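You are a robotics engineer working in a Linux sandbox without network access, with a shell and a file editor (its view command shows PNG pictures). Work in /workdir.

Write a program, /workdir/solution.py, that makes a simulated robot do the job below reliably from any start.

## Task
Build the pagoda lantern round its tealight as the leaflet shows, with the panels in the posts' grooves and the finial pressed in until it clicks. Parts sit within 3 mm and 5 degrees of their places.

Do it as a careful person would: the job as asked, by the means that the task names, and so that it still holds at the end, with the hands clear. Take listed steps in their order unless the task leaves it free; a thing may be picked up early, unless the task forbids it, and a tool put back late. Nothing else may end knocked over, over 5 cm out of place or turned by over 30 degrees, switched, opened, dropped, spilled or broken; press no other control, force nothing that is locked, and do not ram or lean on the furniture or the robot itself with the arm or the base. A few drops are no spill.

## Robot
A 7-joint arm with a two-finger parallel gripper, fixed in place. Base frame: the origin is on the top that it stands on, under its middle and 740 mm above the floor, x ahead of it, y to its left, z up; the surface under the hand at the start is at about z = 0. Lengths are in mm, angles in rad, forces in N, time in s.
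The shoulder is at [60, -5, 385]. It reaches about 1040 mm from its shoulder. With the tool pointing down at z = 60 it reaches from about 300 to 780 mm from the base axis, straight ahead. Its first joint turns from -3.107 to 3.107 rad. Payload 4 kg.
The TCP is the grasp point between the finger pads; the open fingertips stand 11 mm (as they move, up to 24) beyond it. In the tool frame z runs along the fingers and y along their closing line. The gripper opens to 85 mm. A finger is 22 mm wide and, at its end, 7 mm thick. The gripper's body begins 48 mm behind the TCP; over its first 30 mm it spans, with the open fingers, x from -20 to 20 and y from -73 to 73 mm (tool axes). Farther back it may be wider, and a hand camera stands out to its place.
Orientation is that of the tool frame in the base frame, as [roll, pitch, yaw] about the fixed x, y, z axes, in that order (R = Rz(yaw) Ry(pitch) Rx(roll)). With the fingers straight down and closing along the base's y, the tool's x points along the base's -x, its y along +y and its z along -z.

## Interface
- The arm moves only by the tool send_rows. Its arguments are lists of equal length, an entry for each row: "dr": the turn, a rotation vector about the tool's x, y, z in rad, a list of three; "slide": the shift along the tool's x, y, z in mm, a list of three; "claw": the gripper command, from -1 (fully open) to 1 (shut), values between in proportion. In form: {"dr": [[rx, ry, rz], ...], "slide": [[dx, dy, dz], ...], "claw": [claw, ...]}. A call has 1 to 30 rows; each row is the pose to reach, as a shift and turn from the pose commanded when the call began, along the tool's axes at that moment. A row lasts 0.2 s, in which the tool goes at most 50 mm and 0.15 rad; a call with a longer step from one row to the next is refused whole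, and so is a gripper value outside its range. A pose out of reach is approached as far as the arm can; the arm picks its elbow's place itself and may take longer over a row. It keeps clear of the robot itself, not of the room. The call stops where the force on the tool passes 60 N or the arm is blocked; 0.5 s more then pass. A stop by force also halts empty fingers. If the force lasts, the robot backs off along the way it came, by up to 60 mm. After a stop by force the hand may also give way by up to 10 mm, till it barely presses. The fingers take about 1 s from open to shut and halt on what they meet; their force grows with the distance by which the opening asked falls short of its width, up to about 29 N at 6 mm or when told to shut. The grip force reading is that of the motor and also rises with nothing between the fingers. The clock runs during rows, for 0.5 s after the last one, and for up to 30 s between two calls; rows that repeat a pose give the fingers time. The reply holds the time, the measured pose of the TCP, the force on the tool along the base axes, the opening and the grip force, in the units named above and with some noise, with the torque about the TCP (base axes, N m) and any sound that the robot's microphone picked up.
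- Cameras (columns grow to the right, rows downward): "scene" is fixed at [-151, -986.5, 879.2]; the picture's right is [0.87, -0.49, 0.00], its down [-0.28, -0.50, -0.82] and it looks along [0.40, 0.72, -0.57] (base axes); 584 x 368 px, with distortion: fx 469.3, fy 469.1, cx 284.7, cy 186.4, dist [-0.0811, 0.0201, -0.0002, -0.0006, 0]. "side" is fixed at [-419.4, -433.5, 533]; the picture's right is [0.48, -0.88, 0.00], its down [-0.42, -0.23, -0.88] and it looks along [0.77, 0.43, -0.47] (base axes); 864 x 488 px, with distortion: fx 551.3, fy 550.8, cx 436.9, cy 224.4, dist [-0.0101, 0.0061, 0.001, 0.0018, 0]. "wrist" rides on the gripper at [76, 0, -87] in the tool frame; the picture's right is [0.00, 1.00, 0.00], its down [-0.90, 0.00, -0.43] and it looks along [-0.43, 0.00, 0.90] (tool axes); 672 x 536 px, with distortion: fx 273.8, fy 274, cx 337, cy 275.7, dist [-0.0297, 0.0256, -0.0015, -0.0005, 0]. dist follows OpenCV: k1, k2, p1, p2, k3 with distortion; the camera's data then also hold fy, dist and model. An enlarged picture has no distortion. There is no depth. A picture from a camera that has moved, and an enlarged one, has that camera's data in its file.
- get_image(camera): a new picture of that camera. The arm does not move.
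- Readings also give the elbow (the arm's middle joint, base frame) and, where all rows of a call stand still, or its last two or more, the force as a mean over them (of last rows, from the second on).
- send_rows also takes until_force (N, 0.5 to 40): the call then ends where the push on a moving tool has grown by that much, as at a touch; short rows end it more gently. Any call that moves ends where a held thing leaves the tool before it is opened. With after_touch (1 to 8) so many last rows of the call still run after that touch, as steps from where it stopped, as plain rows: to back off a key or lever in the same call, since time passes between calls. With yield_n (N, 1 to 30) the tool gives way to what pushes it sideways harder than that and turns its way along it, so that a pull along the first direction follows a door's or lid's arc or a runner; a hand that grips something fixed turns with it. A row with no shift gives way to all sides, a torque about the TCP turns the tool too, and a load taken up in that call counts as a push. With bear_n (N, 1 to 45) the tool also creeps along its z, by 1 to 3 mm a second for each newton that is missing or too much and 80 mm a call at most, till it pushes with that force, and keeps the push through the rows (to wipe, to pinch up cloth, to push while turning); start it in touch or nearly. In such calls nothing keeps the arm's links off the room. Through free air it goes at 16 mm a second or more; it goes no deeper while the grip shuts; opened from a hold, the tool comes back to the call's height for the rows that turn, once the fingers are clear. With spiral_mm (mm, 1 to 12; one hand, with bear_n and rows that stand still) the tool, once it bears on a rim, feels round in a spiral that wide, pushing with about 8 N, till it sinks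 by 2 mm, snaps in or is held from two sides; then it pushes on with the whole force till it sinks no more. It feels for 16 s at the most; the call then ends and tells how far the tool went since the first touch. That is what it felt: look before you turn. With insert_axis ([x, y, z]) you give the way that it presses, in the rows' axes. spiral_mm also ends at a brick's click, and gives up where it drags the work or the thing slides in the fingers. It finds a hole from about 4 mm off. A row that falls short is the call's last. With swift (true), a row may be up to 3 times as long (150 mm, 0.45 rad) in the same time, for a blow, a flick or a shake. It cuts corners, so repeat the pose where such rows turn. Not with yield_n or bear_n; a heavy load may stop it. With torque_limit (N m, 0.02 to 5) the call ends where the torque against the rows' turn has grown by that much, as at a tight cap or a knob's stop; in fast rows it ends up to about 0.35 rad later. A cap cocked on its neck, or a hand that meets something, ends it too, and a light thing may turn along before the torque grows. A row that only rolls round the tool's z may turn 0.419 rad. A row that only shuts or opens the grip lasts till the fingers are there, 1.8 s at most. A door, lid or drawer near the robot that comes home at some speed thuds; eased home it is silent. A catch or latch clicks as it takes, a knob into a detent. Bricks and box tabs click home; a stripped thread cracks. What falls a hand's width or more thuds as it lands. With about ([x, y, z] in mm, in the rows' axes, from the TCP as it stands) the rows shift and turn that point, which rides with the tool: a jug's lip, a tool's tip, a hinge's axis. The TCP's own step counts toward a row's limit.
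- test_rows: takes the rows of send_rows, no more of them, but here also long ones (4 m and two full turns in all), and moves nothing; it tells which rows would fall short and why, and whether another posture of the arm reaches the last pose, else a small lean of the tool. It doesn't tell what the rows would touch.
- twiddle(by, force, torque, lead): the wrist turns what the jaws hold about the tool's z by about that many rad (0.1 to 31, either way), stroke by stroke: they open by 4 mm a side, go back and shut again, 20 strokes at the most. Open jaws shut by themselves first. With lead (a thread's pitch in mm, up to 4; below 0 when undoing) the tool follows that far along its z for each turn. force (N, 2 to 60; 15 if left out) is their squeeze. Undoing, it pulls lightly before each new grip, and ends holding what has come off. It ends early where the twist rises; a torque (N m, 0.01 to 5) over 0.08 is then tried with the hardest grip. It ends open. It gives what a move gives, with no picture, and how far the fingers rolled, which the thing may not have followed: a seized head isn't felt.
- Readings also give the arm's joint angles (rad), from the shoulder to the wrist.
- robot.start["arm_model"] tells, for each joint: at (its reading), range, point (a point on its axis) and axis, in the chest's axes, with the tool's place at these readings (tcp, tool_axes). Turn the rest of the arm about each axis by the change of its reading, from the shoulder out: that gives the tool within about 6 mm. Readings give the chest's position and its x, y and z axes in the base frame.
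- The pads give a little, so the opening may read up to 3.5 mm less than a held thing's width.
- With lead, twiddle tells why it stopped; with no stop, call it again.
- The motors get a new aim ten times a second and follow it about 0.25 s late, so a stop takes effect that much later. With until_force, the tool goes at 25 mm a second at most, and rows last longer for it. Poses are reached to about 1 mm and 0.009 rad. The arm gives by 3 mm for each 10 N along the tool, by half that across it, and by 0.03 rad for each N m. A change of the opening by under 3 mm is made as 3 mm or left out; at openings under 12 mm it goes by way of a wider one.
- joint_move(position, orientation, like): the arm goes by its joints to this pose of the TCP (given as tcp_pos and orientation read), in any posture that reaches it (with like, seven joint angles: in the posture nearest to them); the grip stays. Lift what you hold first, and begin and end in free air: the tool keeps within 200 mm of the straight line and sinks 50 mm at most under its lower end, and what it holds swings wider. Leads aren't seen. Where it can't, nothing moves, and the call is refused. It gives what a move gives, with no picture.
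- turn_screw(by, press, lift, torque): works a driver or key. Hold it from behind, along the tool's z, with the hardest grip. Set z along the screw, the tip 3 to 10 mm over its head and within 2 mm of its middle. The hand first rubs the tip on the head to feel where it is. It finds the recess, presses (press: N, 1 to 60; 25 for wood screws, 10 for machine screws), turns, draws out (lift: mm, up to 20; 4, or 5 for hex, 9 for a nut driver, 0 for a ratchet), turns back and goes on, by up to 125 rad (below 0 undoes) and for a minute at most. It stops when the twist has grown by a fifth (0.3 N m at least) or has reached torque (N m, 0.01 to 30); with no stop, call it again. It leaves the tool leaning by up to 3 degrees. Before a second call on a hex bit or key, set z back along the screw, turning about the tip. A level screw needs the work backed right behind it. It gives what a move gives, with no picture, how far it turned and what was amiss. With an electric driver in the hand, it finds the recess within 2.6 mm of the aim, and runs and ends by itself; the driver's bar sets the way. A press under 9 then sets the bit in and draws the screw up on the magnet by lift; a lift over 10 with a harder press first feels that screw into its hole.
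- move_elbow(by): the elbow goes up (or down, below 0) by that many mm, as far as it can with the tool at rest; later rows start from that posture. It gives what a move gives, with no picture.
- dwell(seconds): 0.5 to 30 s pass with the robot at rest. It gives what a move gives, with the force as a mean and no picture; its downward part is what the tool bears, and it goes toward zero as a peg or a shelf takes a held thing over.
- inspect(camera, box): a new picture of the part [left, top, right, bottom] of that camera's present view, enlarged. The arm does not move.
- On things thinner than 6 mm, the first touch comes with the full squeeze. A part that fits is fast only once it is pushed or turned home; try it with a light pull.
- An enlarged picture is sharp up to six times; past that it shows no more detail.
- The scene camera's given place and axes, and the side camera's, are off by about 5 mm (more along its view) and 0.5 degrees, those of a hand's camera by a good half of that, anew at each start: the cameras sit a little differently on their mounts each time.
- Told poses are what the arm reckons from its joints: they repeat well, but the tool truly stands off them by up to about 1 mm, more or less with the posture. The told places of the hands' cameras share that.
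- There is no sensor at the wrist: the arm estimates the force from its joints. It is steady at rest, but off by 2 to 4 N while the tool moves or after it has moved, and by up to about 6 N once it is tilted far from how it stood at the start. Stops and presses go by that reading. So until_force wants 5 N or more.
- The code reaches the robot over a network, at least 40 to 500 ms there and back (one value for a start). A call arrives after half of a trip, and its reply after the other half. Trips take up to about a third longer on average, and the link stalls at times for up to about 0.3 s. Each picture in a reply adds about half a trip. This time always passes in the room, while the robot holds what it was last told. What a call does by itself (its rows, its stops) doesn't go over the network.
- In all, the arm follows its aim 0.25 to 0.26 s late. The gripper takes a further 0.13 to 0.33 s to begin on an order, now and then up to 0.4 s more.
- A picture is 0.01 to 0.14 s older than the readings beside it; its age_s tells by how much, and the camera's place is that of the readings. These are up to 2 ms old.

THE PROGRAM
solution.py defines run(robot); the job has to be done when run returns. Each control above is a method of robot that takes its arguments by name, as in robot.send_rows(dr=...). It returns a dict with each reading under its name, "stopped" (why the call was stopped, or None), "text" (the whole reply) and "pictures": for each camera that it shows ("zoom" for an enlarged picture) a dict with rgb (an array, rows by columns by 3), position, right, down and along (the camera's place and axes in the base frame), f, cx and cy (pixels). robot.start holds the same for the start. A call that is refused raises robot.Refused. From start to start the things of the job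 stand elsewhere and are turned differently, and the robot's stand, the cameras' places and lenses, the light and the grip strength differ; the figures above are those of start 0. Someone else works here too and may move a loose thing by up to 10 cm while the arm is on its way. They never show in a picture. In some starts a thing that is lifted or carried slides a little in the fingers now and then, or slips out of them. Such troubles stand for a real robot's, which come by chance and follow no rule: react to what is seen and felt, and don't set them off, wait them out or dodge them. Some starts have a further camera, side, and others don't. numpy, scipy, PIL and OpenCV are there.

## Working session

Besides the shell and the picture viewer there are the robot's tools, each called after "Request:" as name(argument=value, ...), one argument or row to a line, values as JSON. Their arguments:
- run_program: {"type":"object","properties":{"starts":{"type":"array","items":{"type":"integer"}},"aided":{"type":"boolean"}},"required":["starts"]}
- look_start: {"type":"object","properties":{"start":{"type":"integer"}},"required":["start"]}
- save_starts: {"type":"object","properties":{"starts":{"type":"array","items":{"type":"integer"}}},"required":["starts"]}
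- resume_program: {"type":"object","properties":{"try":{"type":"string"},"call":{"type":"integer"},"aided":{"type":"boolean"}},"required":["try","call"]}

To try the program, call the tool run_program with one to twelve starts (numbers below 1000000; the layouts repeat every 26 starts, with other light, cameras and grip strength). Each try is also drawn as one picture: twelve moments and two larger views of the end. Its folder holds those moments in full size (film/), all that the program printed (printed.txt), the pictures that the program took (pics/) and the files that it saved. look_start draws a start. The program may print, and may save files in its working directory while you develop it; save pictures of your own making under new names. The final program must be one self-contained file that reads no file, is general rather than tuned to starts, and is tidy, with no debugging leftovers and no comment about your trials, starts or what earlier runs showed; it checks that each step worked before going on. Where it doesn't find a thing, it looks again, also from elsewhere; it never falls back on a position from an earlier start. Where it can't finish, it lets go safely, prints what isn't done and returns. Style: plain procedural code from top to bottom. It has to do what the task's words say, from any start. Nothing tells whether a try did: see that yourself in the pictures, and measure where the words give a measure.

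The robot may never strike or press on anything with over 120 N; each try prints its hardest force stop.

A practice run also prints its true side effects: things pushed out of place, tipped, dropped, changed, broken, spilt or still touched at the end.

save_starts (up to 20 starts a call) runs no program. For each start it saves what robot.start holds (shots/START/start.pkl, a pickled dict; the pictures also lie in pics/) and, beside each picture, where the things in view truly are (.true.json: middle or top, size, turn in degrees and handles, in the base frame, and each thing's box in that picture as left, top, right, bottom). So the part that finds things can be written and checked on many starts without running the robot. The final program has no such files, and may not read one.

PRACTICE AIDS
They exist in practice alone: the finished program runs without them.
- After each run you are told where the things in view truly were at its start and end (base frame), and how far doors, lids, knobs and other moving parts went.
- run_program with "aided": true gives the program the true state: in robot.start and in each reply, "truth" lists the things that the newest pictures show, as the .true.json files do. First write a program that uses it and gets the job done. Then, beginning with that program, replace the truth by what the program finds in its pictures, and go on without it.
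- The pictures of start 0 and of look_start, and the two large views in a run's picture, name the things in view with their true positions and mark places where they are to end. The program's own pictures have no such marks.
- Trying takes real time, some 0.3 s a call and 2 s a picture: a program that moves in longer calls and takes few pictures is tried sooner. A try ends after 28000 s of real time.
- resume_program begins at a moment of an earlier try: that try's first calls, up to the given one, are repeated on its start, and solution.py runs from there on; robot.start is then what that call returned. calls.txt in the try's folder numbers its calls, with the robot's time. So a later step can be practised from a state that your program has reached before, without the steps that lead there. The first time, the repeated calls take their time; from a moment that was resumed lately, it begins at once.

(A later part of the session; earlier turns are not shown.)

```bash
cd /workdir && cat dev/src/70_handle.py
```

```text
# ---------------------------------------------------------------- taking parts
# A pinch: the point on the part between the pads, how far toward the part's foot the fingertips
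# may go from there, the part's width, the openings asked before and for the grip, the turn of the
# closing line from the part's y, how far short of its seat the part is let go, and the skew that it
# can keep between the pads. The tealight is a thin cup that the full squeeze would dent.

Pinch = namedtuple('Pinch', 'point room width opening grip turn short play', defaults=(0, 0, 0, 0))
PINCH = {'tealight': Pinch(13 * Z, 5.5, 38, 48, 34.5), 'post': Pinch(103 * Z, 30, 16, 26),
         'panel': Pinch(86 * Z, 30, 3, 13), 'large roof': Pinch(49 * Z, 7.5, 54, 64),
         'upper storey': Pinch(38 * Z, 20, 42, 52), 'small roof': Pinch(40 * Z, 7, 24, 34),
         'finial': Pinch(FINIAL_BALL * Z, 10, 21.6, 44, short=3)}
SKEW_PINCH = {'upper storey': Pinch(38 * Z, 20, 58, 68), 'finial': PINCH['finial']._replace(play=16)}
FALLEN_PINCH = {'post': [Pinch(z * Z, 30, 16, 26) for z in (110, 86, 70)],
                'panel': [Pinch(z * Z, 30, PANEL_WIDTH, 85, 71, 90, 129 - z) for z in (84, 66)]}
LEANS = (0, *(s * lean for lean in (8, *range(16, 71, 6)) for s in (1, -1)))
PAD_POINTS = np.array([(0, inward) for inward in np.arange(11, 4, -0.5)] + [(s * across, 4.5) for across in range(1, 9) for s in (1, -1)])
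Way = namedtuple('Way', 'cost thing pose pinch pick goal')


def backed(hands, distance):
    return hands @ pose(z=-distance)


def overreach(hand, down, room):
    """By how much the fingertips pass the room in that direction, for each of the pad points."""
    x, _, z = down @ hand[:3, :3]
    return np.maximum(11 * abs(x) - PAD_POINTS[:, 0] * x + PAD_POINTS[:, 1] * z - room, 0)


def grasps(name, T, pinch, skews=(0,)):
    """The poses of the hand at which it could pinch a part at T, the part's poses in the hand, and
    how unhandy each is. A part that is pinched at a skew is taken to turn toward the pads."""
    point = apply(T, pinch.point)
    height = point[2] - RACK_TOP * (outline(name, T)[:, 2].min() > RACK_TOP - 6)
    axes = np.array([(T @ variant @ pose(yaw=pinch.turn))[:3, 1] for variant in variants(name)])
    axes = axes[np.abs(axes[:, 2]) < np.clip(np.abs(axes[:, 2]).min() + 0.2, 0.45 * (MODELS[name]['turns'] > 0), 0.72)]
    hands, grips, costs = [], [], []
    for skew, axis, lean in product(skews, axes, LEANS):
        roll = -np.degrees(np.arcsin(axis[2]))
        hand = pose(*point, heading(axis) + 90 + skew, 0, 180 + roll) @ pose(pitch=-lean)
        table = overreach(hand, -Z, height - min(1.5, height - 2) - abs(axis[2]) * (pinch.width / 2 + 10))
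        foot = overreach(hand, -T[:3, 2], pinch.room)
        best = np.argmin(10 * table + foot)
        across, inward = PAD_POINTS[best]
        hands.append(raised(hand, max(table[best], foot[best] * (tilt(T) < 30))) @ pose(-across, 0, inward - fingertip(pinch.width)))
        grips.append(inv(hands[-1]) @ pose(*point, skew - np.clip(skew, -pinch.play, pinch.play)) @ pose(*-point) @ T)
        costs.append(0.3 * abs(lean) + 0.5 * abs(skew) + 0.5 * abs(roll))
    return np.array(hands).reshape(-1, 4, 4), np.array(grips).reshape(-1, 4, 4), np.array(costs)


def trouble(hands, thing, pinch, rise):
    """How awkward it is to work on the thing at each of these poses and to leave; infinite where it can't be done."""
    cost = np.full(len(hands), np.inf)
    stages = [hands, backed(hands, 25), backed(hands, 50), pose(z=rise) @ hands]
    reach = np.min([slack(stage) for stage in stages], axis=0)
    good, balls = (reach > 0) & (hands[:, 2, 2] < 0), hand_balls(pinch.opening)
    if good.any():
        tips = np.vstack([balls[:FINGER_BALLS], hand_balls(pinch.width)[:FINGER_BALLS]])
        fingers = np.min([clearance(stage[good], tips, (thing,)) for stage in stages], axis=0)
        body = np.min([clearance(stage[good], balls[FINGER_BALLS:], (thing,)) for stage in stages], axis=0)
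        spin = np.degrees(np.abs(posture(hands[good])[0][:, 6]))
        cost[good] = np.where((fingers > 0.3) & (body > 2), 0.4 * np.maximum(30 - reach[good], 0) + 0.02 * spin
                              + np.maximum(16 - body, 0) + np.maximum(6 - fingers, 0), np.inf)
    return cost


def place_trouble(goals, grips, thing, pinch, rise):
    """The same for putting the thing down, by grip and goal. A view along a long part shows it poorly."""
    hands = (pose(z=pinch.short) @ np.array(goals)[None] @ inv(grips)[:, None])
    cost, level = np.full(hands.shape[:2], np.inf), np.abs(hands[..., 2, 1]) < 0.2
    hands = hands[level]
    if len(hands):
        slant = np.degrees(np.arccos(np.clip(-hands[:, 2, 2], -1, 1)))
        end_on = (thing['name'] in ('post', 'panel')) & (hands[:, 2, 0] > 0.5)
        cost[level] = trouble(hands, thing, pinch, rise) + 0.3 * slant + 0.3 * np.maximum(slant - 60, 0) + 12 * end_on
    return cost


def holds_on(thing, skewed=False):
    """The ways to take a thing where it is: its pose, a pinch, and the hand's poses, grips and costs."""
    name, poses = thing['name'], [thing['pose']]
    pinches = [(PINCH[name], (0,))]
    if name in LENGTH and tilt(thing['pose']) > 45:
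        poses.append(end_for_end(name, thing['pose']))
    if tilt(thing['pose']) > 15:
        pinches += [(pinch, (0,)) for pinch in FALLEN_PINCH.get(name, ())]
    if skewed and name in SKEW_PINCH:
        pinches.append((SKEW_PINCH[name], (11, -11, 22, -22, 33, -33, 45, -45)))
    holds = []
    for T, (pinch, skews) in product(poses, pinches):
        picks, grips, cost = grasps(name, T, pinch, skews)
        if len(picks):
            cost += trouble(picks, thing, pinch, 30 if in_rack(thing) else 8) + 8 * (pinch is not PINCH[name])
            for failed in thing.get('failed', ()):
                cost += 25 * (norm((picks[:, :3, :3] - failed[:3, :3]).reshape(-1, 9)) < 0.45)
            good = cost < np.inf
            holds += [(T, pinch, picks[good], grips[good], cost[good])] * bool(good.any())
    return holds


def accessible(hand, balls, thing):
    """Whether a route leads to that pose from high over the table."""
    high = from_polar(np.array([(np.clip(polar(hand)[0], -50, 50), 420, 400, 0, 0, 0)]))[0]
    return route(high, hand, balls, (thing,)) is not None


def plan(thing, holds, goals, rise):
    """The best way to bring a thing to one of the goals, or None. An awkward one is checked for a route."""
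    ways = []
    for T, pinch, picks, grips, cost in holds:
        cost = cost[:, None] + place_trouble(goals, grips, thing, pinch, rise)
        for pick, goal in zip(*np.unravel_index(np.argsort(cost, axis=None)[:8], cost.shape)):
            over = raised(goals[goal], rise) @ inv(grips[pick])
            balls = np.vstack([hand_balls(pinch.width), part_balls(thing['name'], grips[pick])])
            if cost[pick, goal] < 30 or (cost[pick, goal] < np.inf and accessible(over, balls, thing)):
                ways.append(Way(cost[pick, goal], thing, T, pinch, picks[pick], goal))
                log('plan', thing['name'], 'cost', cost[pick, goal], 'pick', polar(picks[pick]).round(), 'place', polar(over).round())
                break
    return min(ways, key=lambda way: way.cost, default=None)


def squared(name, pinch, grip):
    """The pose in the hand that a part has taken as the pads shut on it, unless it has jammed askew."""
    point = apply(grip, pinch.point)
    axis = max(((grip @ variant @ pose(yaw=pinch.turn))[:3, 1] for variant in variants(name)), key=lambda a: a[1])
    jammed = name == 'upper storey' and S['gap'] > PINCH[name].width + 2
    turn = turn_between(axis, Y) * (not jammed)
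    turn *= max(1 - np.radians(pinch.play) / (norm(turn) + 1e-9), 0)
    return pose(point[0], 0, point[2]) @ twist(np.r_[0, 0, 0, turn]) @ pose(*-point) @ grip


def pinching(name, pinch):
    least = (pinch if pinch.turn else PINCH[name]).width - 4
    return max(least, 1.2) < S['gap'] < pinch.width + 2 and S['reply']['grasp_force'] > 2.5


def holding():
    """Whether the part is still between the fingers. One that is not is let out of the reckoning."""
    thing = S['held']
    if thing is not None and not pinching(thing['name'], S['pinch']):
        print(f"The {thing['name']} has slipped out of the fingers.")
        log('LOST', thing['name'], desc(S['hand']), 'true', true_of(thing))
        thing['pose'], S['held'] = S['hand'] @ S['grip'], None
    return S['held'] is not None


def lift():
    """Draw the held part up till it is clear of what it stood in, or as far as the stand allows."""
    thing, start = S['held'], S['aim']
    up = (start @ S['grip'])[:3, 2] if 3 < tilt(start @ S['grip']) < 40 else Z
    rises = np.r_[4:25:4, 30:120:8]
    hands, balls = np.array([shifted(start, rise * up) for rise in rises]), load_balls()[0]
    under = (stand_distance(apply(start, balls[:, :3]) + rises[:, None, None] * up) - balls[:, 3]).min(axis=1) < 5
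    free = (clearance(hands, part_balls(thing['name'], S['grip']), (thing,)) > 7) & (rises >= 16)
    follow(hands[:min(free.argmax() + 1 if free.any() else 7, max(under.argmax(), 1) if under.any() else len(hands))])


def take(way):
    """Pinch a thing and lift it. Gives 'held', 'moved' if it is not where it was, 'lost' if it slips out, or 'failed'."""
    _, thing, T, pinch, pick, _ = way
    name, offset, thing['pose'] = thing['name'], inv(T) @ pick, T
    top = outline(name, T)[:, 2].max()
    lowest = apply(pick, [(x, 0, fingertip(pinch.opening)) for x in (-11, 11)])[:, 2].min()
    back = min((top + 10 - lowest) / -pick[2, 2], 50)
    thing.setdefault('failed', []).append(pick)
    set_gap(pinch.opening)
    if not travel(backed(pick, back)):
        log('NO ROUTE to pick', polar(S['hand']).round())
        return 'failed'
    pic = snap(outline(name, T, 8))
    T, share = measure(thing, pic, 2, 3)
    log('take', name, desc(T), 'moved', untwist(inv(thing['pose']) @ T)[:3], share, 'true', true_of(thing))
    if share < 0.7:
        turned, better = measure(thing, pic, 4, 6, (-30, -15, 15, 30))
        log('TURNED', desc(turned), better)
        if better > max(share + 0.08, 0.6):
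            thing['pose'], thing['failed'] = turned, []
            return 'failed'
    if share < 0.45:
        print(f'The {name} is not seen where it was.')
        return 'moved'
    thing['pose'] = T
    pick = T @ offset
    go(backed(pick, back))
    stopped = follow(np.concatenate([line(S['aim'], backed(pick, 5), 5), line(backed(pick, 5), pick, 1.7)]), until_force=8)
    if norm(S['hand'][:3, 3] - pick[:3, 3]) < (2 if stopped else 4):
        set_gap(pinch.grip)
        log('gap', S['gap'], S['reply']['grasp_force'], untwist(inv(pick) @ S['hand'])[:3])
        if pinching(name, pinch):
            S.update(held=thing, pinch=pinch, grip=squared(name, pinch, inv(S['hand']) @ T))
            thing['failed'] = []
            lift()
            return 'held' if holding() else 'lost'
    log('TAKE FAILED', stopped, untwist(inv(pick) @ S['hand'])[:3])
    set_gap(pinch.opening)
    go(backed(pick, back), 10)
    return 'failed'


# ---------------------------------------------------------------- putting parts in place

DITHER = [(0, 0), (0, 0), (0, 0), (1, 0), (-1, 0), (0, 0.8), (0, -0.8), (2, 0), (-2, 0), (3, 0), (-3, 0), (0, 1.6), (0, -1.6)]
OUTCOME = {True: 'placed', False: 'failed', None: 'lost'}


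def see_held(pic, felt=False, level=False):
    """Measure how the held part sits in the fingers: it may have slid down, and the finial's ball may turn
    any way. If the height of the foot was felt, or the foot was set level too, only a much better match
    overrules that. Gives the share of the part seen and whether it has slid."""
    thing = S['held']
    name, expected = thing['name'], S['hand'] @ S['grip']
    pads, foot = (pose(*apply(expected, point), heading(S['hand'][:3, 1]) - 90) for point in (S['pinch'].point, 0 * Z))
    squeezed = S['hand'] @ np.diag([1, min(S['gap'] / PINCH[name].width, 1), 1, 1]) @ S['grip']
    tries = [(slide * Z, pads, (0.5, 0.3, 2, 0.3, 0.8, 0.4), -0.02 * (slide < 0)) for slide in (0, -5, -10, -15)]
    tries += [(0, pads, (3, 0.5, 6, 0.5, 7, 1), -0.1)] + [(0, pads, (1, 0.5, 1.5, 7, 7, 7), -0.1)] * (name == 'finial')
    tries += [(0, foot, (2, 0.3, 0.5, 0.3, 2, 0.4), 0.2), (0, foot, (3, 0.5, 0.6, 0.5, 7, 1), 0.1)] * (felt and not level)
    tries += [(x * foot[:3, 0], foot, (1.5, 0.3, 0.3, 0.3, 0.3, 0.4), 0.2 - 0.003 * abs(x)) for x in range(-15, 16, 3) if level]
    fits = [fit([pic], name, shifted(squeezed, d), shifted(frame, d), spread, in_the_way(thing)) for d, frame, spread, _ in tries]
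    best = np.argmax([found[1] + favour for found, (*_, favour) in zip(fits, tries)])
    T, share, frame = fits[best][0] @ inv(squeezed) @ expected, fits[best][1], tries[best][1]
    d = untwist(inv(frame) @ T @ inv(expected) @ frame)
    log('held', name, d[:3], np.degrees(d[3:]), share, np.array([found[1] for found in fits]))
    if share > 0.45:
        S['grip'], thing['pose'] = inv(S['hand']) @ T, T
    return share, bool(share > 0.45 and frame is pads and abs(d[2]) > 2)


def move_lantern(base, T):
    """Take it that this part of the lantern stands at T, and the rest of the lantern with it."""
    change = T @ inv(base['pose'])
    for thing in S['things']:
        if thing.get('built'):
            thing['pose'] = change @ thing['pose']


def see_base(pic, base):
    """Measure the part of the lantern that takes the next one. False if it is not where it was."""
    T, share = measure(base, pic, 1.5, 1.0)
    log('base', base['name'], desc(T), untwist(inv(base['pose']) @ T)[:3], share)
    if share > 0.45:
        move_lantern(base, T)
    return share > 0.45


def find_lantern():
    """Look for the lantern from above, as it may have been moved."""
    top = (built('large roof') or built('plinth'))[0]
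    standing = [thing for thing in S['things'] if thing.get('built')]
    for spin in (0, 80, -80):
        if look_down_on(middle(top), 330, spin):
            pic = snap()
            everything, S['things'] = S['things'], [thing for thing in S['things'] if not thing.get('built')]
            poses = [T for _, T in guesses([pic], top['name'], 3, middle(top), 160, top['pose'][2, 3])]
            S['things'] = everything
            for T in [top['pose']] + poses:
                T = min((T @ variant for variant in variants(top['name'])), key=lambda V: norm(untwist(inv(top['pose']) @ V)[3:]))
                T, share = measure(dict(name=top['name'], pose=T), snap(outline(top['name'], T, 14)), 4, 6, (0,), standing)
                log('lantern', desc(T), share)
                if share > 0.55:
                    move_lantern(top, T)
                    return True
    return False


def see_posts(pic):
    for post in built('post'):
        T, share, _ = fit([pic], 'post', post['pose'], post['pose'] @ pose(z=16), (0.3, 0.3, 0.15, 0.5, 0.5, 1.5), in_the_way(post))
        log('  post top', apply(inv(built('plinth')[0]['pose']) @ T, POST_LENGTH * Z), share)
        if share > 0.6:
            post['pose'] = T


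def entry_pose(name, seat):
    """Where a part must be as it enters. The posts' heads lead the panels and the large roof."""
    if name not in ('panel', 'large roof'):
        return seat
    heads = np.array([apply(inv(seat) @ post['pose'], POST_LENGTH * Z)[:2] for post in built('post')])
    if name == 'panel':
        heads = heads[np.abs(heads[:, 1]) < 20]
    due = np.sign(heads) * SOCKET_AT * (1, name != 'panel')
    yaw = (due[:, 0] * heads[:, 1] - due[:, 1] * heads[:, 0]).sum() / (due ** 2).sum()
    return seat @ pose(*heads.mean(axis=0), 0, np.degrees(yaw))


def lower(entry, seat, depth):
    """Line the held part up over its place and lower it till it touches. Gives the height of its
    foot over the seat."""
    out = inv(S['grip'])
    above = max((S['aim'] @ S['grip'])[2, 3] - entry[2, 3] - depth, 12)
    go(raised(entry, depth + above) @ out, 15)
    follow([raised(entry, depth + height) @ out for height in np.r_[above - 4:10:-4, 9, 7, 5.5, 4.5]], until_force=7)
    e = untwist(inv(entry) @ S['hand'] @ S['grip'])  # dev
    log('  lined up', e[:2], np.degrees(e[3:]))
    heights = np.r_[np.arange(depth + 3.5, depth - 3, -0.8), np.arange(depth - 3, 3, -4.8), np.arange(min(3, depth - 3), -4, -1)]
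    way = untwist(inv(entry) @ seat)
    hands = np.array([raised(entry @ twist(way * np.clip(1 - h / depth, 0, 1)), h) @ out for h in heights if h > S['pinch'].short - 7])
    for force in (6, 12):
        stopped = follow(hands[min((hands[:, 2, 3] > S['aim'][2, 3]).sum(), len(hands) - 1):], until_force=force)
        e = untwist(inv(seat) @ S['hand'] @ S['grip'])
        log('  lowered', e[:3], np.degrees(e[3:]), bool(stopped), S['reply']['wrist_force'])
        if not (stopped and 2 < e[2] < depth - 3 and holding()):
            break
    return e[2]


def let_go():
    """Open the fingers and draw them back till they are clear of the part."""
    thing, opening = S['held'], S['pinch'].opening
    thing['pose'], S['held'] = S['hand'] @ S['grip'], None
    points = apply(S['grip'], box_edges(hull(thing['name']), 5))
    between = points[np.abs(points[:, 0]) < 16, 2]
    set_gap(opening)
    go(backed(S['aim'], max(36, fingertip(0) + 4 - between.min(initial=0))), 6)


def seated(thing, seat, least):
    """Look whether a part sits in its place: True, False, or None if less than that share of it is seen there."""
    name = thing['name']
    for again in (False, True):
        if again and not look_down_on(apply(seat, PINCH[name].point), 220):
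            break
        pic, frame = snap(outline(name, seat, 8)), seat @ pose(*PINCH[name].point / 2)
        T, share, _ = fit([pic], name, seat, frame, (0.8, 0.8, 1, 0.8, 0.8, 1), in_the_way(thing))
        if share < 0.85:
            other = fit([pic], name, seat, frame, (3, 3, 5, 6, 6, 4), in_the_way(thing))
            T, share = other[:2] if other[1] > share + 0.15 else (T, share)
        off = inv(seat) @ T
        log('placed', name, desc(off), share, 'true', true_of(dict(thing, pose=T)))
        if share > least:
            thing['pose'] = T
            return bool(norm(off[:2, 3]) < 2.8 and off[2, 3] < (7 if name == 'finial' else 2.8)
                        and tilt(off) < {'post': 4.5, 'finial': 12}.get(name, 2.5))
    return None


def share_seen(thing):
    """The share of a thing's edges that a new picture shows where they are expected."""
    name, T = thing['name'], thing['pose']
    return fit([snap(outline(name, T, 8))], name, T, T @ pose(*PINCH[name].point / 2), (0.8, 0.8, 1, 0.8, 0.8, 1), in_the_way(thing))[1]


def strayed():
    """Look from several sides at the built parts that nothing covers. Gives those that are not in their places."""
    parts = sorted((thing for thing in S['things'] if thing.get('built')), key=lambda thing: thing['pose'][2, 3])[1:]
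    parts, earlier = parts[-1:] if built('large roof') else parts, []
    if parts and find_lantern():
        centre = np.r_[built('plinth')[0]['pose'][:2, 3], middle(parts[-1])[2]]
        for spin in (0, 100, -100, 50, -50):
            if parts and look_from(centre, 260, spin, 3, earlier):
                earlier.append(S['hand'])
                parts = [part for part in parts if share_seen(part) < 0.65]
    log('strayed', [part['name'] for part in parts], len(earlier))
    return parts if len(earlier) > 2 else []


def square_up(T, grip):
    """Stand the held panel at T, where it settles between the opened fingers, and take it anew with that grip."""
    hand = T @ inv(grip)
    go(raised(hand, 130), 15)
    follow([raised(hand, h) for h in np.r_[125:30:-5, 30:-12:-1.5]], until_force=10)
    log('SQUARE', S['hand'][:3, 3] - hand[:3, 3], S['reply']['wrist_force'])
    if holding() and S['hand'][2, 3] - hand[2, 3] < 35:
        set_gap(S['pinch'].opening)
        go(hand, 3)
        set_gap(S['pinch'].grip)
        S['grip'] = squared('panel', S['pinch'], inv(S['hand']) @ T)
    if holding():
        go(raised(hand, 130), 12)


def put(base, local, depth, view):
    """Put the held part on its base at that pose in the base's frame; it goes in by depth. Where its
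    height in the fingers is in doubt, its foot is first set on the rim to feel that; a roof's is seen well.
    A panel, which is seen edge on, is squared up on the plinth's border instead. Gives 'placed', 'lost' or 'failed'."""
    thing, grip, short = S['held'], S['grip'], S['pinch'].short
    name, doubt, felt = thing['name'], False, False
    edge_on = name == 'panel' and not S['pinch'].turn
    doubt = edge_on  # dev
    for dither in DITHER:
        over = raised(base['pose'] @ local, depth + view[2]) @ inv(S['grip'])
        away, outward = np.cross(over[:3, 1], Z), base['pose'][:3, :2] @ local[:2, 3] / SOCKET_AT
        aside = view[0] * away + view[1] * outward
        there = any(travel(shifted(over, part * aside)) for part in (1, 0.5, 0) if holding())
        if not holding():
            return 'lost'
        if not there:
            log('NO ROUTE to place', polar(S['hand']).round())
            return 'failed'
        thing['pose'] = S['hand'] @ S['grip']
        pic = snap(np.vstack([outline(name, thing['pose'], 3), outline(base['name'], base['pose'], 3)]))
        share, slid = see_held(pic, felt, felt and edge_on)
        if slid:
            print(f'The {name} has slid in the fingers.')
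        felt = felt and not slid
        doubt = (doubt or slid or share < 0.45) and not ('roof' in name and share > 0.65)
        base_hidden = name == 'panel' and not edge_on
        if not base_hidden and not see_base(pic, base):
            before = base['pose']
            if not find_lantern():
                return 'failed' if holding() else 'lost'
            if norm(before[:3, 3] - base['pose'][:3, 3]) > 3 or not travel(over):
                continue
        if name in ('panel', 'large roof'):
            see_posts(pic)
        seat, feeling = base['pose'] @ local, doubt and not felt
        if not (feeling and edge_on):
            on_rim = 5 * feeling * over[:3, 1]
            entry = shifted(entry_pose(name, seat), dither[0] * away + dither[1] * over[:3, 1])
            S['clicked'] = False
            height = lower(shifted(entry, on_rim), shifted(seat, on_rim), depth)
            if not holding():
                return OUTCOME[seated(thing, seat, 0.68)]
            if not feeling and height < min(depth - 2.5 if felt else max(depth - 10, 2.5 + short), 70):
                let_go()
                return OUTCOME[seated(thing, seat, 0.5)]
            log('MISSED', name, height, 'feeling' * feeling)
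            doubt, felt = True, bool(feeling or height > depth - 2.5)
            if felt:
                S['grip'] = inv(S['hand']) @ raised(S['hand'] @ S['grip'], depth - height)
            go(raised(S['aim'], view[2] + (0 if felt else depth - height)), 3)
        if edge_on:
            square_up(shifted(seat, 16 * outward), grip)
            felt = True
    return 'failed'


def press_home(finial):
    """Press the finial's tip down with a shut fingertip till it clicks."""
    set_gap(0)
    for _ in range(3):
        if S['clicked']:
            break
        tip = apply(finial['pose'], 48 * Z)
        bearing = heading(tip - SHOULDER)
        hands = [hand_pose(tip, bearing + spin, lean) @ pose(0, 3.5, -fingertip(0))
                 for lean in (0, 8, -8, 16, -16) for spin in (0, 45, -45, 90, -90, 135, -135)]
        if not first_clear([raised(T, 22) for T in hands], 8):
            return False
        over = inv(finial['pose']) @ raised(S['aim'], -22)
        T, share, _ = fit([snap(outline('finial', finial['pose'], 12))], 'finial', finial['pose'], finial['pose'],
                          (0.8, 0.8, 1, 1.5, 1.5, 0.01), in_the_way(finial))
        log('finial', desc(T), share)
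        touch = shifted(finial['pose'] @ over, (apply(T, 48 * Z) - tip) * (share > 0.5))
        go(raised(touch, 6), 5)
        go(raised(touch, -8), 1, until_force=6)
        log('touch', S['hand'][:3, 3] - touch[:3, 3], S['reply']['wrist_force'])
        start = S['aim']
        for depth in np.arange(3, 18, 2.0):
            if S['reply']['wrist_force'][2] > (25 if S['clicked'] else 48) or go(raised(start, -depth), 1):
                break
            log('press', depth, S['hand'][:3, 3] - touch[:3, 3], S['reply']['wrist_force'], S['clicked'])
        go(raised(touch, 22), 4)
    return S['clicked']
```

```bash
cd /workdir && cat dev/src/80_run.py; cat dev/final.sh dev/build.sh dev/ev.sh
```

```text
# ---------------------------------------------------------------- the job
# A step: the part, the part below that shows its place best, its poses in that one's frame, how deep it
# goes in, and how far back, outward and up from its way in it is held so that the hand's camera sees both.

POSTS = [pose(yaw=90 * k) @ pose(SOCKET_AT, SOCKET_AT, SOCKET_FLOOR) for k in range(4)]
PANELS = [pose(yaw=90 * k) @ pose(0, SOCKET_AT, PLINTH_TOP) for k in range(4)]
POST_TOP = SOCKET_FLOOR + POST_LENGTH
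STEPS = ([('tealight', 'plinth', [pose(z=RECESS_FLOOR)], PLINTH_TOP - RECESS_FLOOR, (0, 0, 22))]
         + [('post', 'plinth', POSTS, PLINTH_TOP - SOCKET_FLOOR, (20, 0, 16))] * 4
         + [('panel', 'plinth', PANELS, POST_TOP - PLINTH_TOP, (15, 36, 30))] * 4
         + [('large roof', 'plinth', [pose(z=POST_TOP - 7)], 7, (70, 0, 25)),
            ('upper storey', 'large roof', [pose(z=45)], 9, (10, 0, 22)),
            ('small roof', 'large roof', [pose(z=88.5)], 7, (55, 0, 20)),
            ('finial', 'small roof', [pose(z=35)], 10, (0, 0, 16))])


def begin(robot):
    S.clear()
    S.update(robot=robot, claw=-1.0, held=None, clicked=False, things=[], racks=[], wide=[], margin=MARGIN, knocks=0,
             filled=np.ones(MAP_CELLS, bool), votes=np.zeros(MAP_CELLS[:2]), model=robot.start['arm_model'])
    S['filled'][box_distance(grid_points(CELL, 80), np.eye(4), STAND) < 50] = False
    note(dict(robot.start, **{'joint angles': S['model']['at']}))
    shots = robot.start['pictures']
    S['mount'] = S['told mount'] = inv(S['hand']) @ camera_pose(shots['wrist'])
    S['lens'] = picture(shots['wrist'], True)
    S['fixed'] = [picture(shots[name], False) for name in shots if name != 'wrist']
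    for pic in S['fixed']:
        pic['wood'] = wood_colour(pic)
    map_walls(S['fixed'])
    carve(S['fixed'])
    draw_in()
    S['wood'] = wood_colour(snap())


def find_kit():
    """Find the plinth, set the hand's camera right by it, and find the parts. False if there is no plinth."""
    pics = survey()
    find('plinth', 1, pics)
    for _ in range(4):
        plinth = loose('plinth')
        if plinth and calibrate(plinth[0]):
            plinth[0]['built'] = True
            break
        forget(plinth)
        find_again('plinth', plinth[0]['pose'][:3, 3] if plinth else None)
    else:
        return False
    for name, count in KIT.items():
        if name != 'plinth':
            find(name, count, pics)
    carve(chain(S['fixed'], map(slimmed, S['wide'])))
    make_room(built('plinth')[0])
    return True


def look_round(thing):
    """Map what stands near a thing, the wooden holder included."""
    if look_down_on(middle(thing), 300):
        pic = wide_picture()
        if not loose('holder'):
            find('holder', 1, [pic], middle(thing), 150)


def free_spots(thing):
    """Points on bare table with room for a thing, the nearest first, and those close by the lantern last."""
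    size = norm(np.ptp(outline(thing['name'], np.eye(4)), axis=0)[:2 if 'roof' in thing['name'] else 3]) / 2
    ground = grid_points(40).reshape(-1, 3)
    ground = ground[(np.abs(norm(ground - SHOULDER * (1, 1, 0)) - 440) < 140) & (ground[:, 0] > 100)]
    rings = [ground + (r * np.cos(a), r * np.sin(a), 18) for r in (0, size / 2 + 15, size + 30) for a in np.arange(8) * np.pi / 4]
    ground = ground[room_at(np.array(rings), np.zeros(len(ground)), (thing,)).min(axis=0) > 12]
    cramped = norm(ground - built('plinth')[0]['pose'][:3, 3]) < 170 + size
    return ground[np.argsort(norm(ground - middle(thing)) + 300 * cramped)]


def rests_at(spot, rests):
    """The poses in which a part lies on that spot in one of these ways."""
    return [pose(*spot, yaw) @ rest for rest in rests for yaw in range(0, 360, 30)]


def alike(name, poses):
    """Those poses and the ones that look the same."""
    poses = poses + [end_for_end(name, T) for T in poses if name in LENGTH]
    return [T @ variant for T in poses for variant in variants(name)]


def set_down(T):
    """Put the held part on the table at that pose. False if it has not come to rest there."""
    thing, out = S['held'], inv(S['grip'])
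    if travel(raised(T, 30) @ out) and holding():
        see_held(snap(outline(thing['name'], S['hand'] @ S['grip'], 8)))
        out = inv(S['grip'])
        follow([raised(T, h) @ out for h in np.r_[25:5:-5, 5:-8:-1]], until_force=6)
        height = (S['hand'] @ S['grip'])[2, 3] - T[2, 3]
        log('set down', height)
        if holding() and height < 10:
            let_go()
            thing['pose'] = T
            return True
        go(raised(S['aim'], 25), 5)
    return False


def shift(thing, goals, rise):
    """Move a thing that can't be brought to its goal as it lies to a spot from which it can.
    Gives 'shifted', 'stuck' if there is no way, or what went wrong."""
    name, holds, way = thing['name'], holds_on(thing, True), None
    forget([thing])
    for spot, rest in product(free_spots(thing)[:60:4] if holds else (), LIES[name]):
        there = [dict(name=name, pose=T) for T in rests_at(spot, [rest])]
        onward = sorted(filter(None, (plan(other, holds_on(other), goals, rise) for other in there)), key=lambda way: way.cost)
        onward = alike(name, [way.thing['pose'] for way in onward if way.cost < onward[0].cost + 25][:8])
        way = plan(thing, holds, onward, 30) if onward else None
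        if way:
            break
    S['things'].append(thing)
    outcome = take(way) if way else 'stuck'
    if outcome == 'held':
        outcome = 'shifted' if set_down(onward[way.goal]) else 'lost'
    return outcome


def put_back(thing):
    """Set the held part down on a free spot, as it rests best or else as it is held."""
    held = S['hand'] @ S['grip']
    points = outline(thing['name'], held)
    as_held = shifted(held, -np.r_[points.mean(axis=0)[:2], points[:, 2].min()])
    for rests, spot in product((LIES[thing['name']], [as_held]), free_spots(thing)[:40:4]):
        poses = alike(thing['name'], rests_at(spot, rests))
        cost = place_trouble(poses, S['grip'][None], thing, S['pinch'], 30)[0]
        if not holding() or (cost.min() < np.inf and set_down(poses[cost.argmin()])):
            break


def build(name, base_name, places, depth, view):
    """Take one part of a kind, a fallen one first, and put it in one of the places that are still empty.
    Breaks off if a mishap has undone an earlier step. False if it has to give up."""
    base = built(base_name)[0]
    places = [local for local in places if all(norm((base['pose'] @ local - other['pose'])[:3, 3]) > 15 for other in built(name))]
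    options = [local @ variant for local in places for variant in variants(name)]
    thing, looked, outcomes, rise = None, False, [], depth + view[2]
    while len(outcomes) < 8 and outcomes.count('stuck') < 2 and (loose(name) or find_again(name, None)):
        if name in ('tealight', 'finial') and not looked:
            looked = True
            look_round(loose(name)[0])
        goals = [base['pose'] @ option for option in options]
        parts = [part for part in loose(name) if part is thing] or loose(name)
        ways = filter(None, (plan(part, holds_on(part), goals, rise) for part in parts))
        way = min(ways, key=lambda way: way.cost + 100 * in_rack(way.thing), default=None)
        if not way and not looked:
            looked = True
            look_round(parts[0])
            look_round(base)
            continue
        thing = way.thing if way else parts[0]
        outcome = take(way) if way else shift(thing, goals, rise)
        carried = outcome == 'held'
        if carried:
            outcome = put(base, options[way.goal], depth, view)
        if outcome == 'placed':
            thing['built'], S['margin'] = True, MARGIN
            return True
        S['margin'] = SLIM_MARGIN
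        if holding():
            put_back(thing)
            if holding():
                return False
            outcome = 'lost'
        outcomes.append('lost' if outcomes[-1:] == [outcome] == ['failed'] else outcome)
        if outcomes[-1] in ('lost', 'moved', 'stuck'):
            forget([thing] if outcomes[-1] == 'lost' else loose(name))
            find_again(name, middle(thing))
        undone = strayed() if carried else []
        forget(undone)
        for part in undone:
            print(f"The {part['name']} has left its place.")
            find_again(part['name'], middle(part))
        if undone:
            return True
    return False


def site_trouble(T):
    """How awkward the worst of the lantern's lower parts is to place with the plinth at T."""
    worst = 0
    for name, _, places, depth, view in STEPS[1], STEPS[5], STEPS[9]:
        _, grips, cost = grasps(name, np.eye(4), PINCH[name])
        cost = cost[:, None] + place_trouble([T @ local for local in places], grips, dict(name=name), PINCH[name], depth + view[2])
        worst = max(worst, cost.min(axis=0).max())
    return worst


def fingertip_poses(point, leans):
    """Poses of the shut hand that have its lowest corner level with the point and its tips round it."""
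    bearing = heading(point - SHOULDER)
    return np.array([hand_pose(point + 11 * np.sin(np.radians(abs(lean))) * Z, bearing + spin, lean) @ pose(z=-fingertip(0))
                     for lean in leans for spin in (0, 30, -30, 60, -60, 90, -90, 120, -120, 150, -150)])


def way_to_room(plinth):
    """The shift that would give the plinth a much better site, or None."""
    everything, S['things'] = S['things'], [thing for thing in S['things'] if thing is not plinth]
    rim = apply(plinth['pose'], [(x, y, 20) for x in (-68, 0, 68) for y in (-68, 0, 68)])
    now, best = site_trouble(plinth['pose']), None
    for distance in (40, 80, 120):
        moves = [pose(yaw=a)[:3, 0] * distance for a in range(0, 360, 20)] if now > 45 and not best else ()
        moves = [d for d in moves if room_at(np.vstack([rim + d / 2, rim + d]), np.zeros(18)).min() > 12]
        best = min(filter(lambda p: p[0] < min(now - 20, 80), ((site_trouble(shifted(plinth['pose'], d)), d) for d in moves)),
                   key=lambda p: p[0], default=best)
    S['things'] = everything
    log('site', now, best)


def make_room(plinth):
    """Where the robot's stand leaves no room to build, slide the plinth a little, by a fingertip in its recess."""
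    for _ in range(2):
        way = way_to_room(plinth)
        if way is None:
            return
        goal, stroke = shifted(plinth['pose'], way), way * (1 + 10 / norm(way))
        hands = fingertip_poses(apply(plinth['pose'], (RECESS_FLOOR + 1.5) * Z), (0, 12, -12, 22, -22, 30, -30))
        cost = sum(trouble(pose(*end) @ hands, plinth, Pinch(Z, 0, 0, 0), 30) for end in (0 * stroke, stroke))
        hand = hands[cost.argmin()]
        set_gap(0)
        if cost.min() < np.inf and travel(raised(hand, 25)):
            go(hand, 4, until_force=7)
            log('in recess', S['hand'][:3, 3] - hand[:3, 3], S['reply']['wrist_force'])
            if norm(S['hand'][:3, 3] - hand[:3, 3]) < 3:
                go(shifted(S['aim'], stroke), 4, until_force=28)
                log('slid', S['hand'][:3, 3] - hand[:3, 3], S['reply']['wrist_force'])
                plinth['pose'] = goal
            go(raised(S['aim'], 30), 6)
        set_gap(85)
        if find_lantern() and norm((plinth['pose'] - goal)[:3, 3]) < 15:
            return


def withdraw():
    """Lower whatever is still held till it rests and let it go; then take the hand up and away."""
    if holding():
        foot = outline(S['held']['name'], S['hand'] @ S['grip'])[:, 2].min()
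        go(raised(S['aim'], -foot - 3), 4, until_force=6)
        let_go()
    bearing = polar(S['hand'])[0]
    first_clear(from_polar(np.array([(bearing * share, 400, 440, 0, 0, 0) for share in (1, 0.5, 0)])))


def steps_left():
    names = [step[0] for step in STEPS]
    return [step for k, step in enumerate(STEPS) if names[:k].count(step[0]) >= len(built(step[0]))]


def finish():
    """Carry out the steps in their order, a few of them twice if need be. Gives what is left undone."""
    for _ in range(len(STEPS) + 6):
        checkpoint(len([t for t in S['things'] if t.get('built')]))  # dev
        if not steps_left() or not build(*steps_left()[0]):
            break
    if steps_left():
        return 'not in place: ' + ', '.join(step[0] for step in steps_left())
    return None if press_home(built('finial')[0]) else 'the finial was not heard to click'


def run(robot):
    robot = Counted(robot)  # dev
    begin(robot)
    try:
        undone = finish() if find_kit() else 'the plinth was not found, so nothing is built'
    except (robot.Refused, ArithmeticError, LookupError, ValueError) as error:
        undone = f'the lantern is unfinished, as the work broke off with {error!r}'
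    withdraw()
    report()  # dev
    print('Not done: ' + undone if undone else 'The lantern is built and the finial clicked.')
#!/bin/bash
# strips the dev lines -> solution.py
cd /workdir; python3 - <<'P'
import glob,re,ast
src=''.join(open(f).read() for f in sorted(glob.glob('dev/src/[0-9]*.py')) if '89_log' not in f)
lines=[l for l in src.split('\n') if not re.match(r'\s*log\(',l) and not l.endswith('# dev')]
open('solution.py','w').write('\n'.join(lines).rstrip('\n')+'\n')
tree=ast.parse(open('solution.py').read())
names={n.id for n in ast.walk(tree) if isinstance(n,ast.Name) and isinstance(n.ctx,ast.Load)}
for f in tree.body:
    if isinstance(f,ast.FunctionDef):
        if f.name not in names and f.name!='run': print('unused def',f.name)
        st={n.id for n in ast.walk(f) if isinstance(n,ast.Name) and isinstance(n.ctx,ast.Store)}|{a.arg for a in f.args.args}
        ld={n.id for n in ast.walk(f) if isinstance(n,ast.Name) and isinstance(n.ctx,ast.Load)}
        if st-ld-{'_'}: print('unused in',f.name,st-ld-{'_'})
    elif isinstance(f,ast.Assign):
        for n in ast.walk(f):
            if isinstance(n,ast.Name) and isinstance(n.ctx,ast.Store) and n.id not in names: print('unused const',n.id)
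for bad in ('desc','log','true_of','checkpoint','open'):
    if bad in names: print('LEFT',bad)
P
python3 -m py_compile solution.py && wc -l solution.py
#!/bin/bash
# usage: build.sh [extra files]  -> solution.py
cd /workdir; cat dev/src/[0-9]*.py "$@" > solution.py; python3 -m py_compile solution.py && wc -l solution.py
#!/bin/bash
# usage: ev.sh run  -> notable events of each start
for d in /workdir/runs/$1_start*; do echo "== $(basename $d) $(tail -n1 $d/log.txt | cut -c1-40) | $(tail -n1 $d/printed.txt | cut -c1-100)"; grep -E "LOST|MISSED|NO ROUTE|TAKE FAILED|REPLY|lantern|set down|NOTE" $d/log.txt | grep -vE "'heard': 'snap'|None \{'hardest press|as much as was asked" | sed 's/  */ /g; s/the commanded pose now.*got//' | cut -c1-${W:-170} | head -n ${2:-8}; done
```

```bash
cd /workdir && dev/build.sh && cat dev/src/10_base.py | head -150; cat dev/src/89_log.py
```

```text
2264 solution.py
"""Build the pagoda lantern: tealight, posts, panels, large roof, upper storey, small roof, finial.

Lengths are in mm and angles in degrees unless a name says otherwise. A pose is a 4 x 4 matrix in
the base frame. A part's own frame has its origin in the middle of its foot and z upward.
"""
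from collections import namedtuple
from itertools import chain, product

import cv2
import numpy as np
from scipy import ndimage, optimize
from scipy.spatial.transform import Rotation

S = {}


# ---------------------------------------------------------------- poses

def pose(x=0.0, y=0.0, z=0.0, yaw=0.0, pitch=0.0, roll=0.0):
    T = np.eye(4)
    T[:3, :3] = Rotation.from_euler('xyz', [roll, pitch, yaw], degrees=True).as_matrix()
    T[:3, 3] = x, y, z
    return T


def twist(d):
    """The pose of a shift d[:3] and a rotation vector d[3:] in rad."""
    T = np.eye(4)
    T[:3, :3] = Rotation.from_rotvec(d[3:]).as_matrix()
    T[:3, 3] = d[:3]
    return T


def untwist(T):
    return np.r_[T[:3, 3], Rotation.from_matrix(T[:3, :3]).as_rotvec()]


def inv(T):
    return np.linalg.inv(T)


def apply(T, points):
    return np.asarray(points, float) @ T[:3, :3].T + T[:3, 3]


def shifted(T, d):
    T = T.copy()
    T[:3, 3] += d
    return T


def raised(T, dz):
    return shifted(T, (0, 0, dz))


def heading(v):
    return float(np.degrees(np.arctan2(v[1], v[0])))


def wrap(angle, period=360.0):
    return (angle + period / 2) % period - period / 2


def norm(v):
    return np.linalg.norm(v, axis=-1)


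def tilt(T):
    return float(np.degrees(np.arccos(np.clip(T[2, 2], -1, 1))))


def turn_between(a, b):
    """The rotation vector that takes one unit vector to another."""
    axis = np.cross(a, b)
    return axis / (norm(axis) + 1e-12) * np.arctan2(norm(axis), a @ b)


def hand_pose(point, yaw, lean):
    """Fingers down, the camera's side toward yaw; a positive lean lowers the camera's side."""
    return pose(*point, yaw, lean, 180)


def desc(T):
    return np.r_[T[:3, 3], Rotation.from_matrix(T[:3, :3]).as_euler('xyz', degrees=True)].round(2)


def log(*a):
    import time
    np.set_printoptions(suppress=True, linewidth=200, precision=2)
    print('[%d %.0f %.0f]' % (getattr(S.get('robot'), 'calls', 0), S.get('reply', {}).get('clock', 0), time.process_time()),
          *[round(float(v), 2) if isinstance(v, (float, np.floating)) else v for v in a], file=open('log.txt', 'a'), flush=True)


KNOWN = ('stopped', 'text', 'clock', 'tcp_pos', 'orientation', 'wrist_force', 'ft_torque', 'finger_gap', 'grasp_force', 'joint angles', 'elbow',
         "joints allow a turn about the tool's z of", 'chest position', 'chest axes', 'truth', 'pictures', 'taken', 'mean force', 'stops so far',
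         'hardest press of base, trunk or arm so far')


def true_of(thing):
    key = thing['name'].split()[-1] if 'roof' not in thing['name'] else thing['name']
    found = [t for t in S.get('truth') or [] if key in t['name']]
    if not found:
        return None
    t = min(found, key=lambda t: norm(np.array(t['centre']) - middle(thing)))
    return t['centre'], t['yaw'], t['tilt'], t['foot_top_z']


class Counted:
    def __init__(self, robot, calls=0):
        self.robot, self.calls, self.start, self.Refused = robot, calls, robot.start, robot.Refused

    def __getattr__(self, name):
        def call(**k):
            r = getattr(self.robot, name)(**k)
            self.calls += 1
            if 'joint angles' in r:
                print(self.calls, name, np.round(r['tcp_pos']), np.round(r['joint angles'], 2), r['finger_gap'], r['grasp_force'], file=open('joints.txt', 'a'))
            if r.get('truth'):
                S['truth'] = r['truth']
            extra = {key: v for key, v in r.items() if key not in KNOWN and not key.startswith('stopped in') and 'times; it' not in key}
            if (r.get('stopped') and 'as much as was asked' not in r['stopped']) or (extra and name != 'move_elbow'):
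                log('REPLY', name, r.get('stopped'), extra)
            return r
        return call


def checkpoint(tag):
    import pickle
    slim = lambda p: {k: (v.astype(np.uint8) if k == 'rgb' else v) for k, v in p.items() if k in ('rgb', 'f', 'centre', 'told', 'hand', 'gap', 'wood')}
    state = {k: v for k, v in S.items() if k not in ('robot', 'distance', 'wide', 'fixed', 'lens', 'filled', 'reply', 'pinch')}
    state.update(filled=np.packbits(S['filled']), lens=slim(S['lens']), calls=S['robot'].calls, reply={k: v for k, v in S['reply'].items() if k != 'pictures'})
    import gzip
    pickle.dump(state, gzip.open('state_%s_%d.pkl.gz' % (tag, S['robot'].calls), 'wb', 1))


def restore(path):
    import pickle, gzip
    S.clear()
    S.update(pickle.load(gzip.open(path, 'rb')))
    S.setdefault('knocks', 0)
    if 'votes' not in S:
        S['votes'] = S['table'] * 5.0 - 2
    S['filled'] = np.unpackbits(S['filled'])[:np.prod(MAP_CELLS)].reshape(MAP_CELLS).astype(bool)
    S['lens']['rgb'] = S['lens']['rgb'].astype(np.float32)
    S['wide'], S['fixed'] = [], []
    S.setdefault('clicked', False)
    S.setdefault('margin', MARGIN)
    carve([])


plain_fit = fit


def fit(pics, name, T, prior, spread, others=(), coarse=True):
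    import pickle, sys
    found = plain_fit(pics, name, T, prior, spread, others, coarse)
    if 'robot' in S:
        frames = [sys._getframe(k).f_code.co_name for k in (1, 2, 3, 4)]
        record = dict(pic={k: pics[0][k] for k in ('f', 'centre', 'told', 'hand', 'gap')}, args=(name, T, prior, spread, others, coarse), found=found[:2],
                      frames=frames, mount=S['mount'], wood=S['wood'], calls=S['robot'].calls, true=true_of(dict(name=name, pose=found[0])))
        pickle.dump(record, open('fits.pkl', 'ab'))
    return found


def report():
    import resource
    log('END rss', resource.getrusage(resource.RUSAGE_SELF).ru_maxrss // 1000)


def keep_scene(name, pics, point):
    if 'robot' in S:
        S['scene'] = (name, [slimmed(p) for p in pics], point, S.get('truth'))
        checkpoint('scene')
        del S['scene']
```

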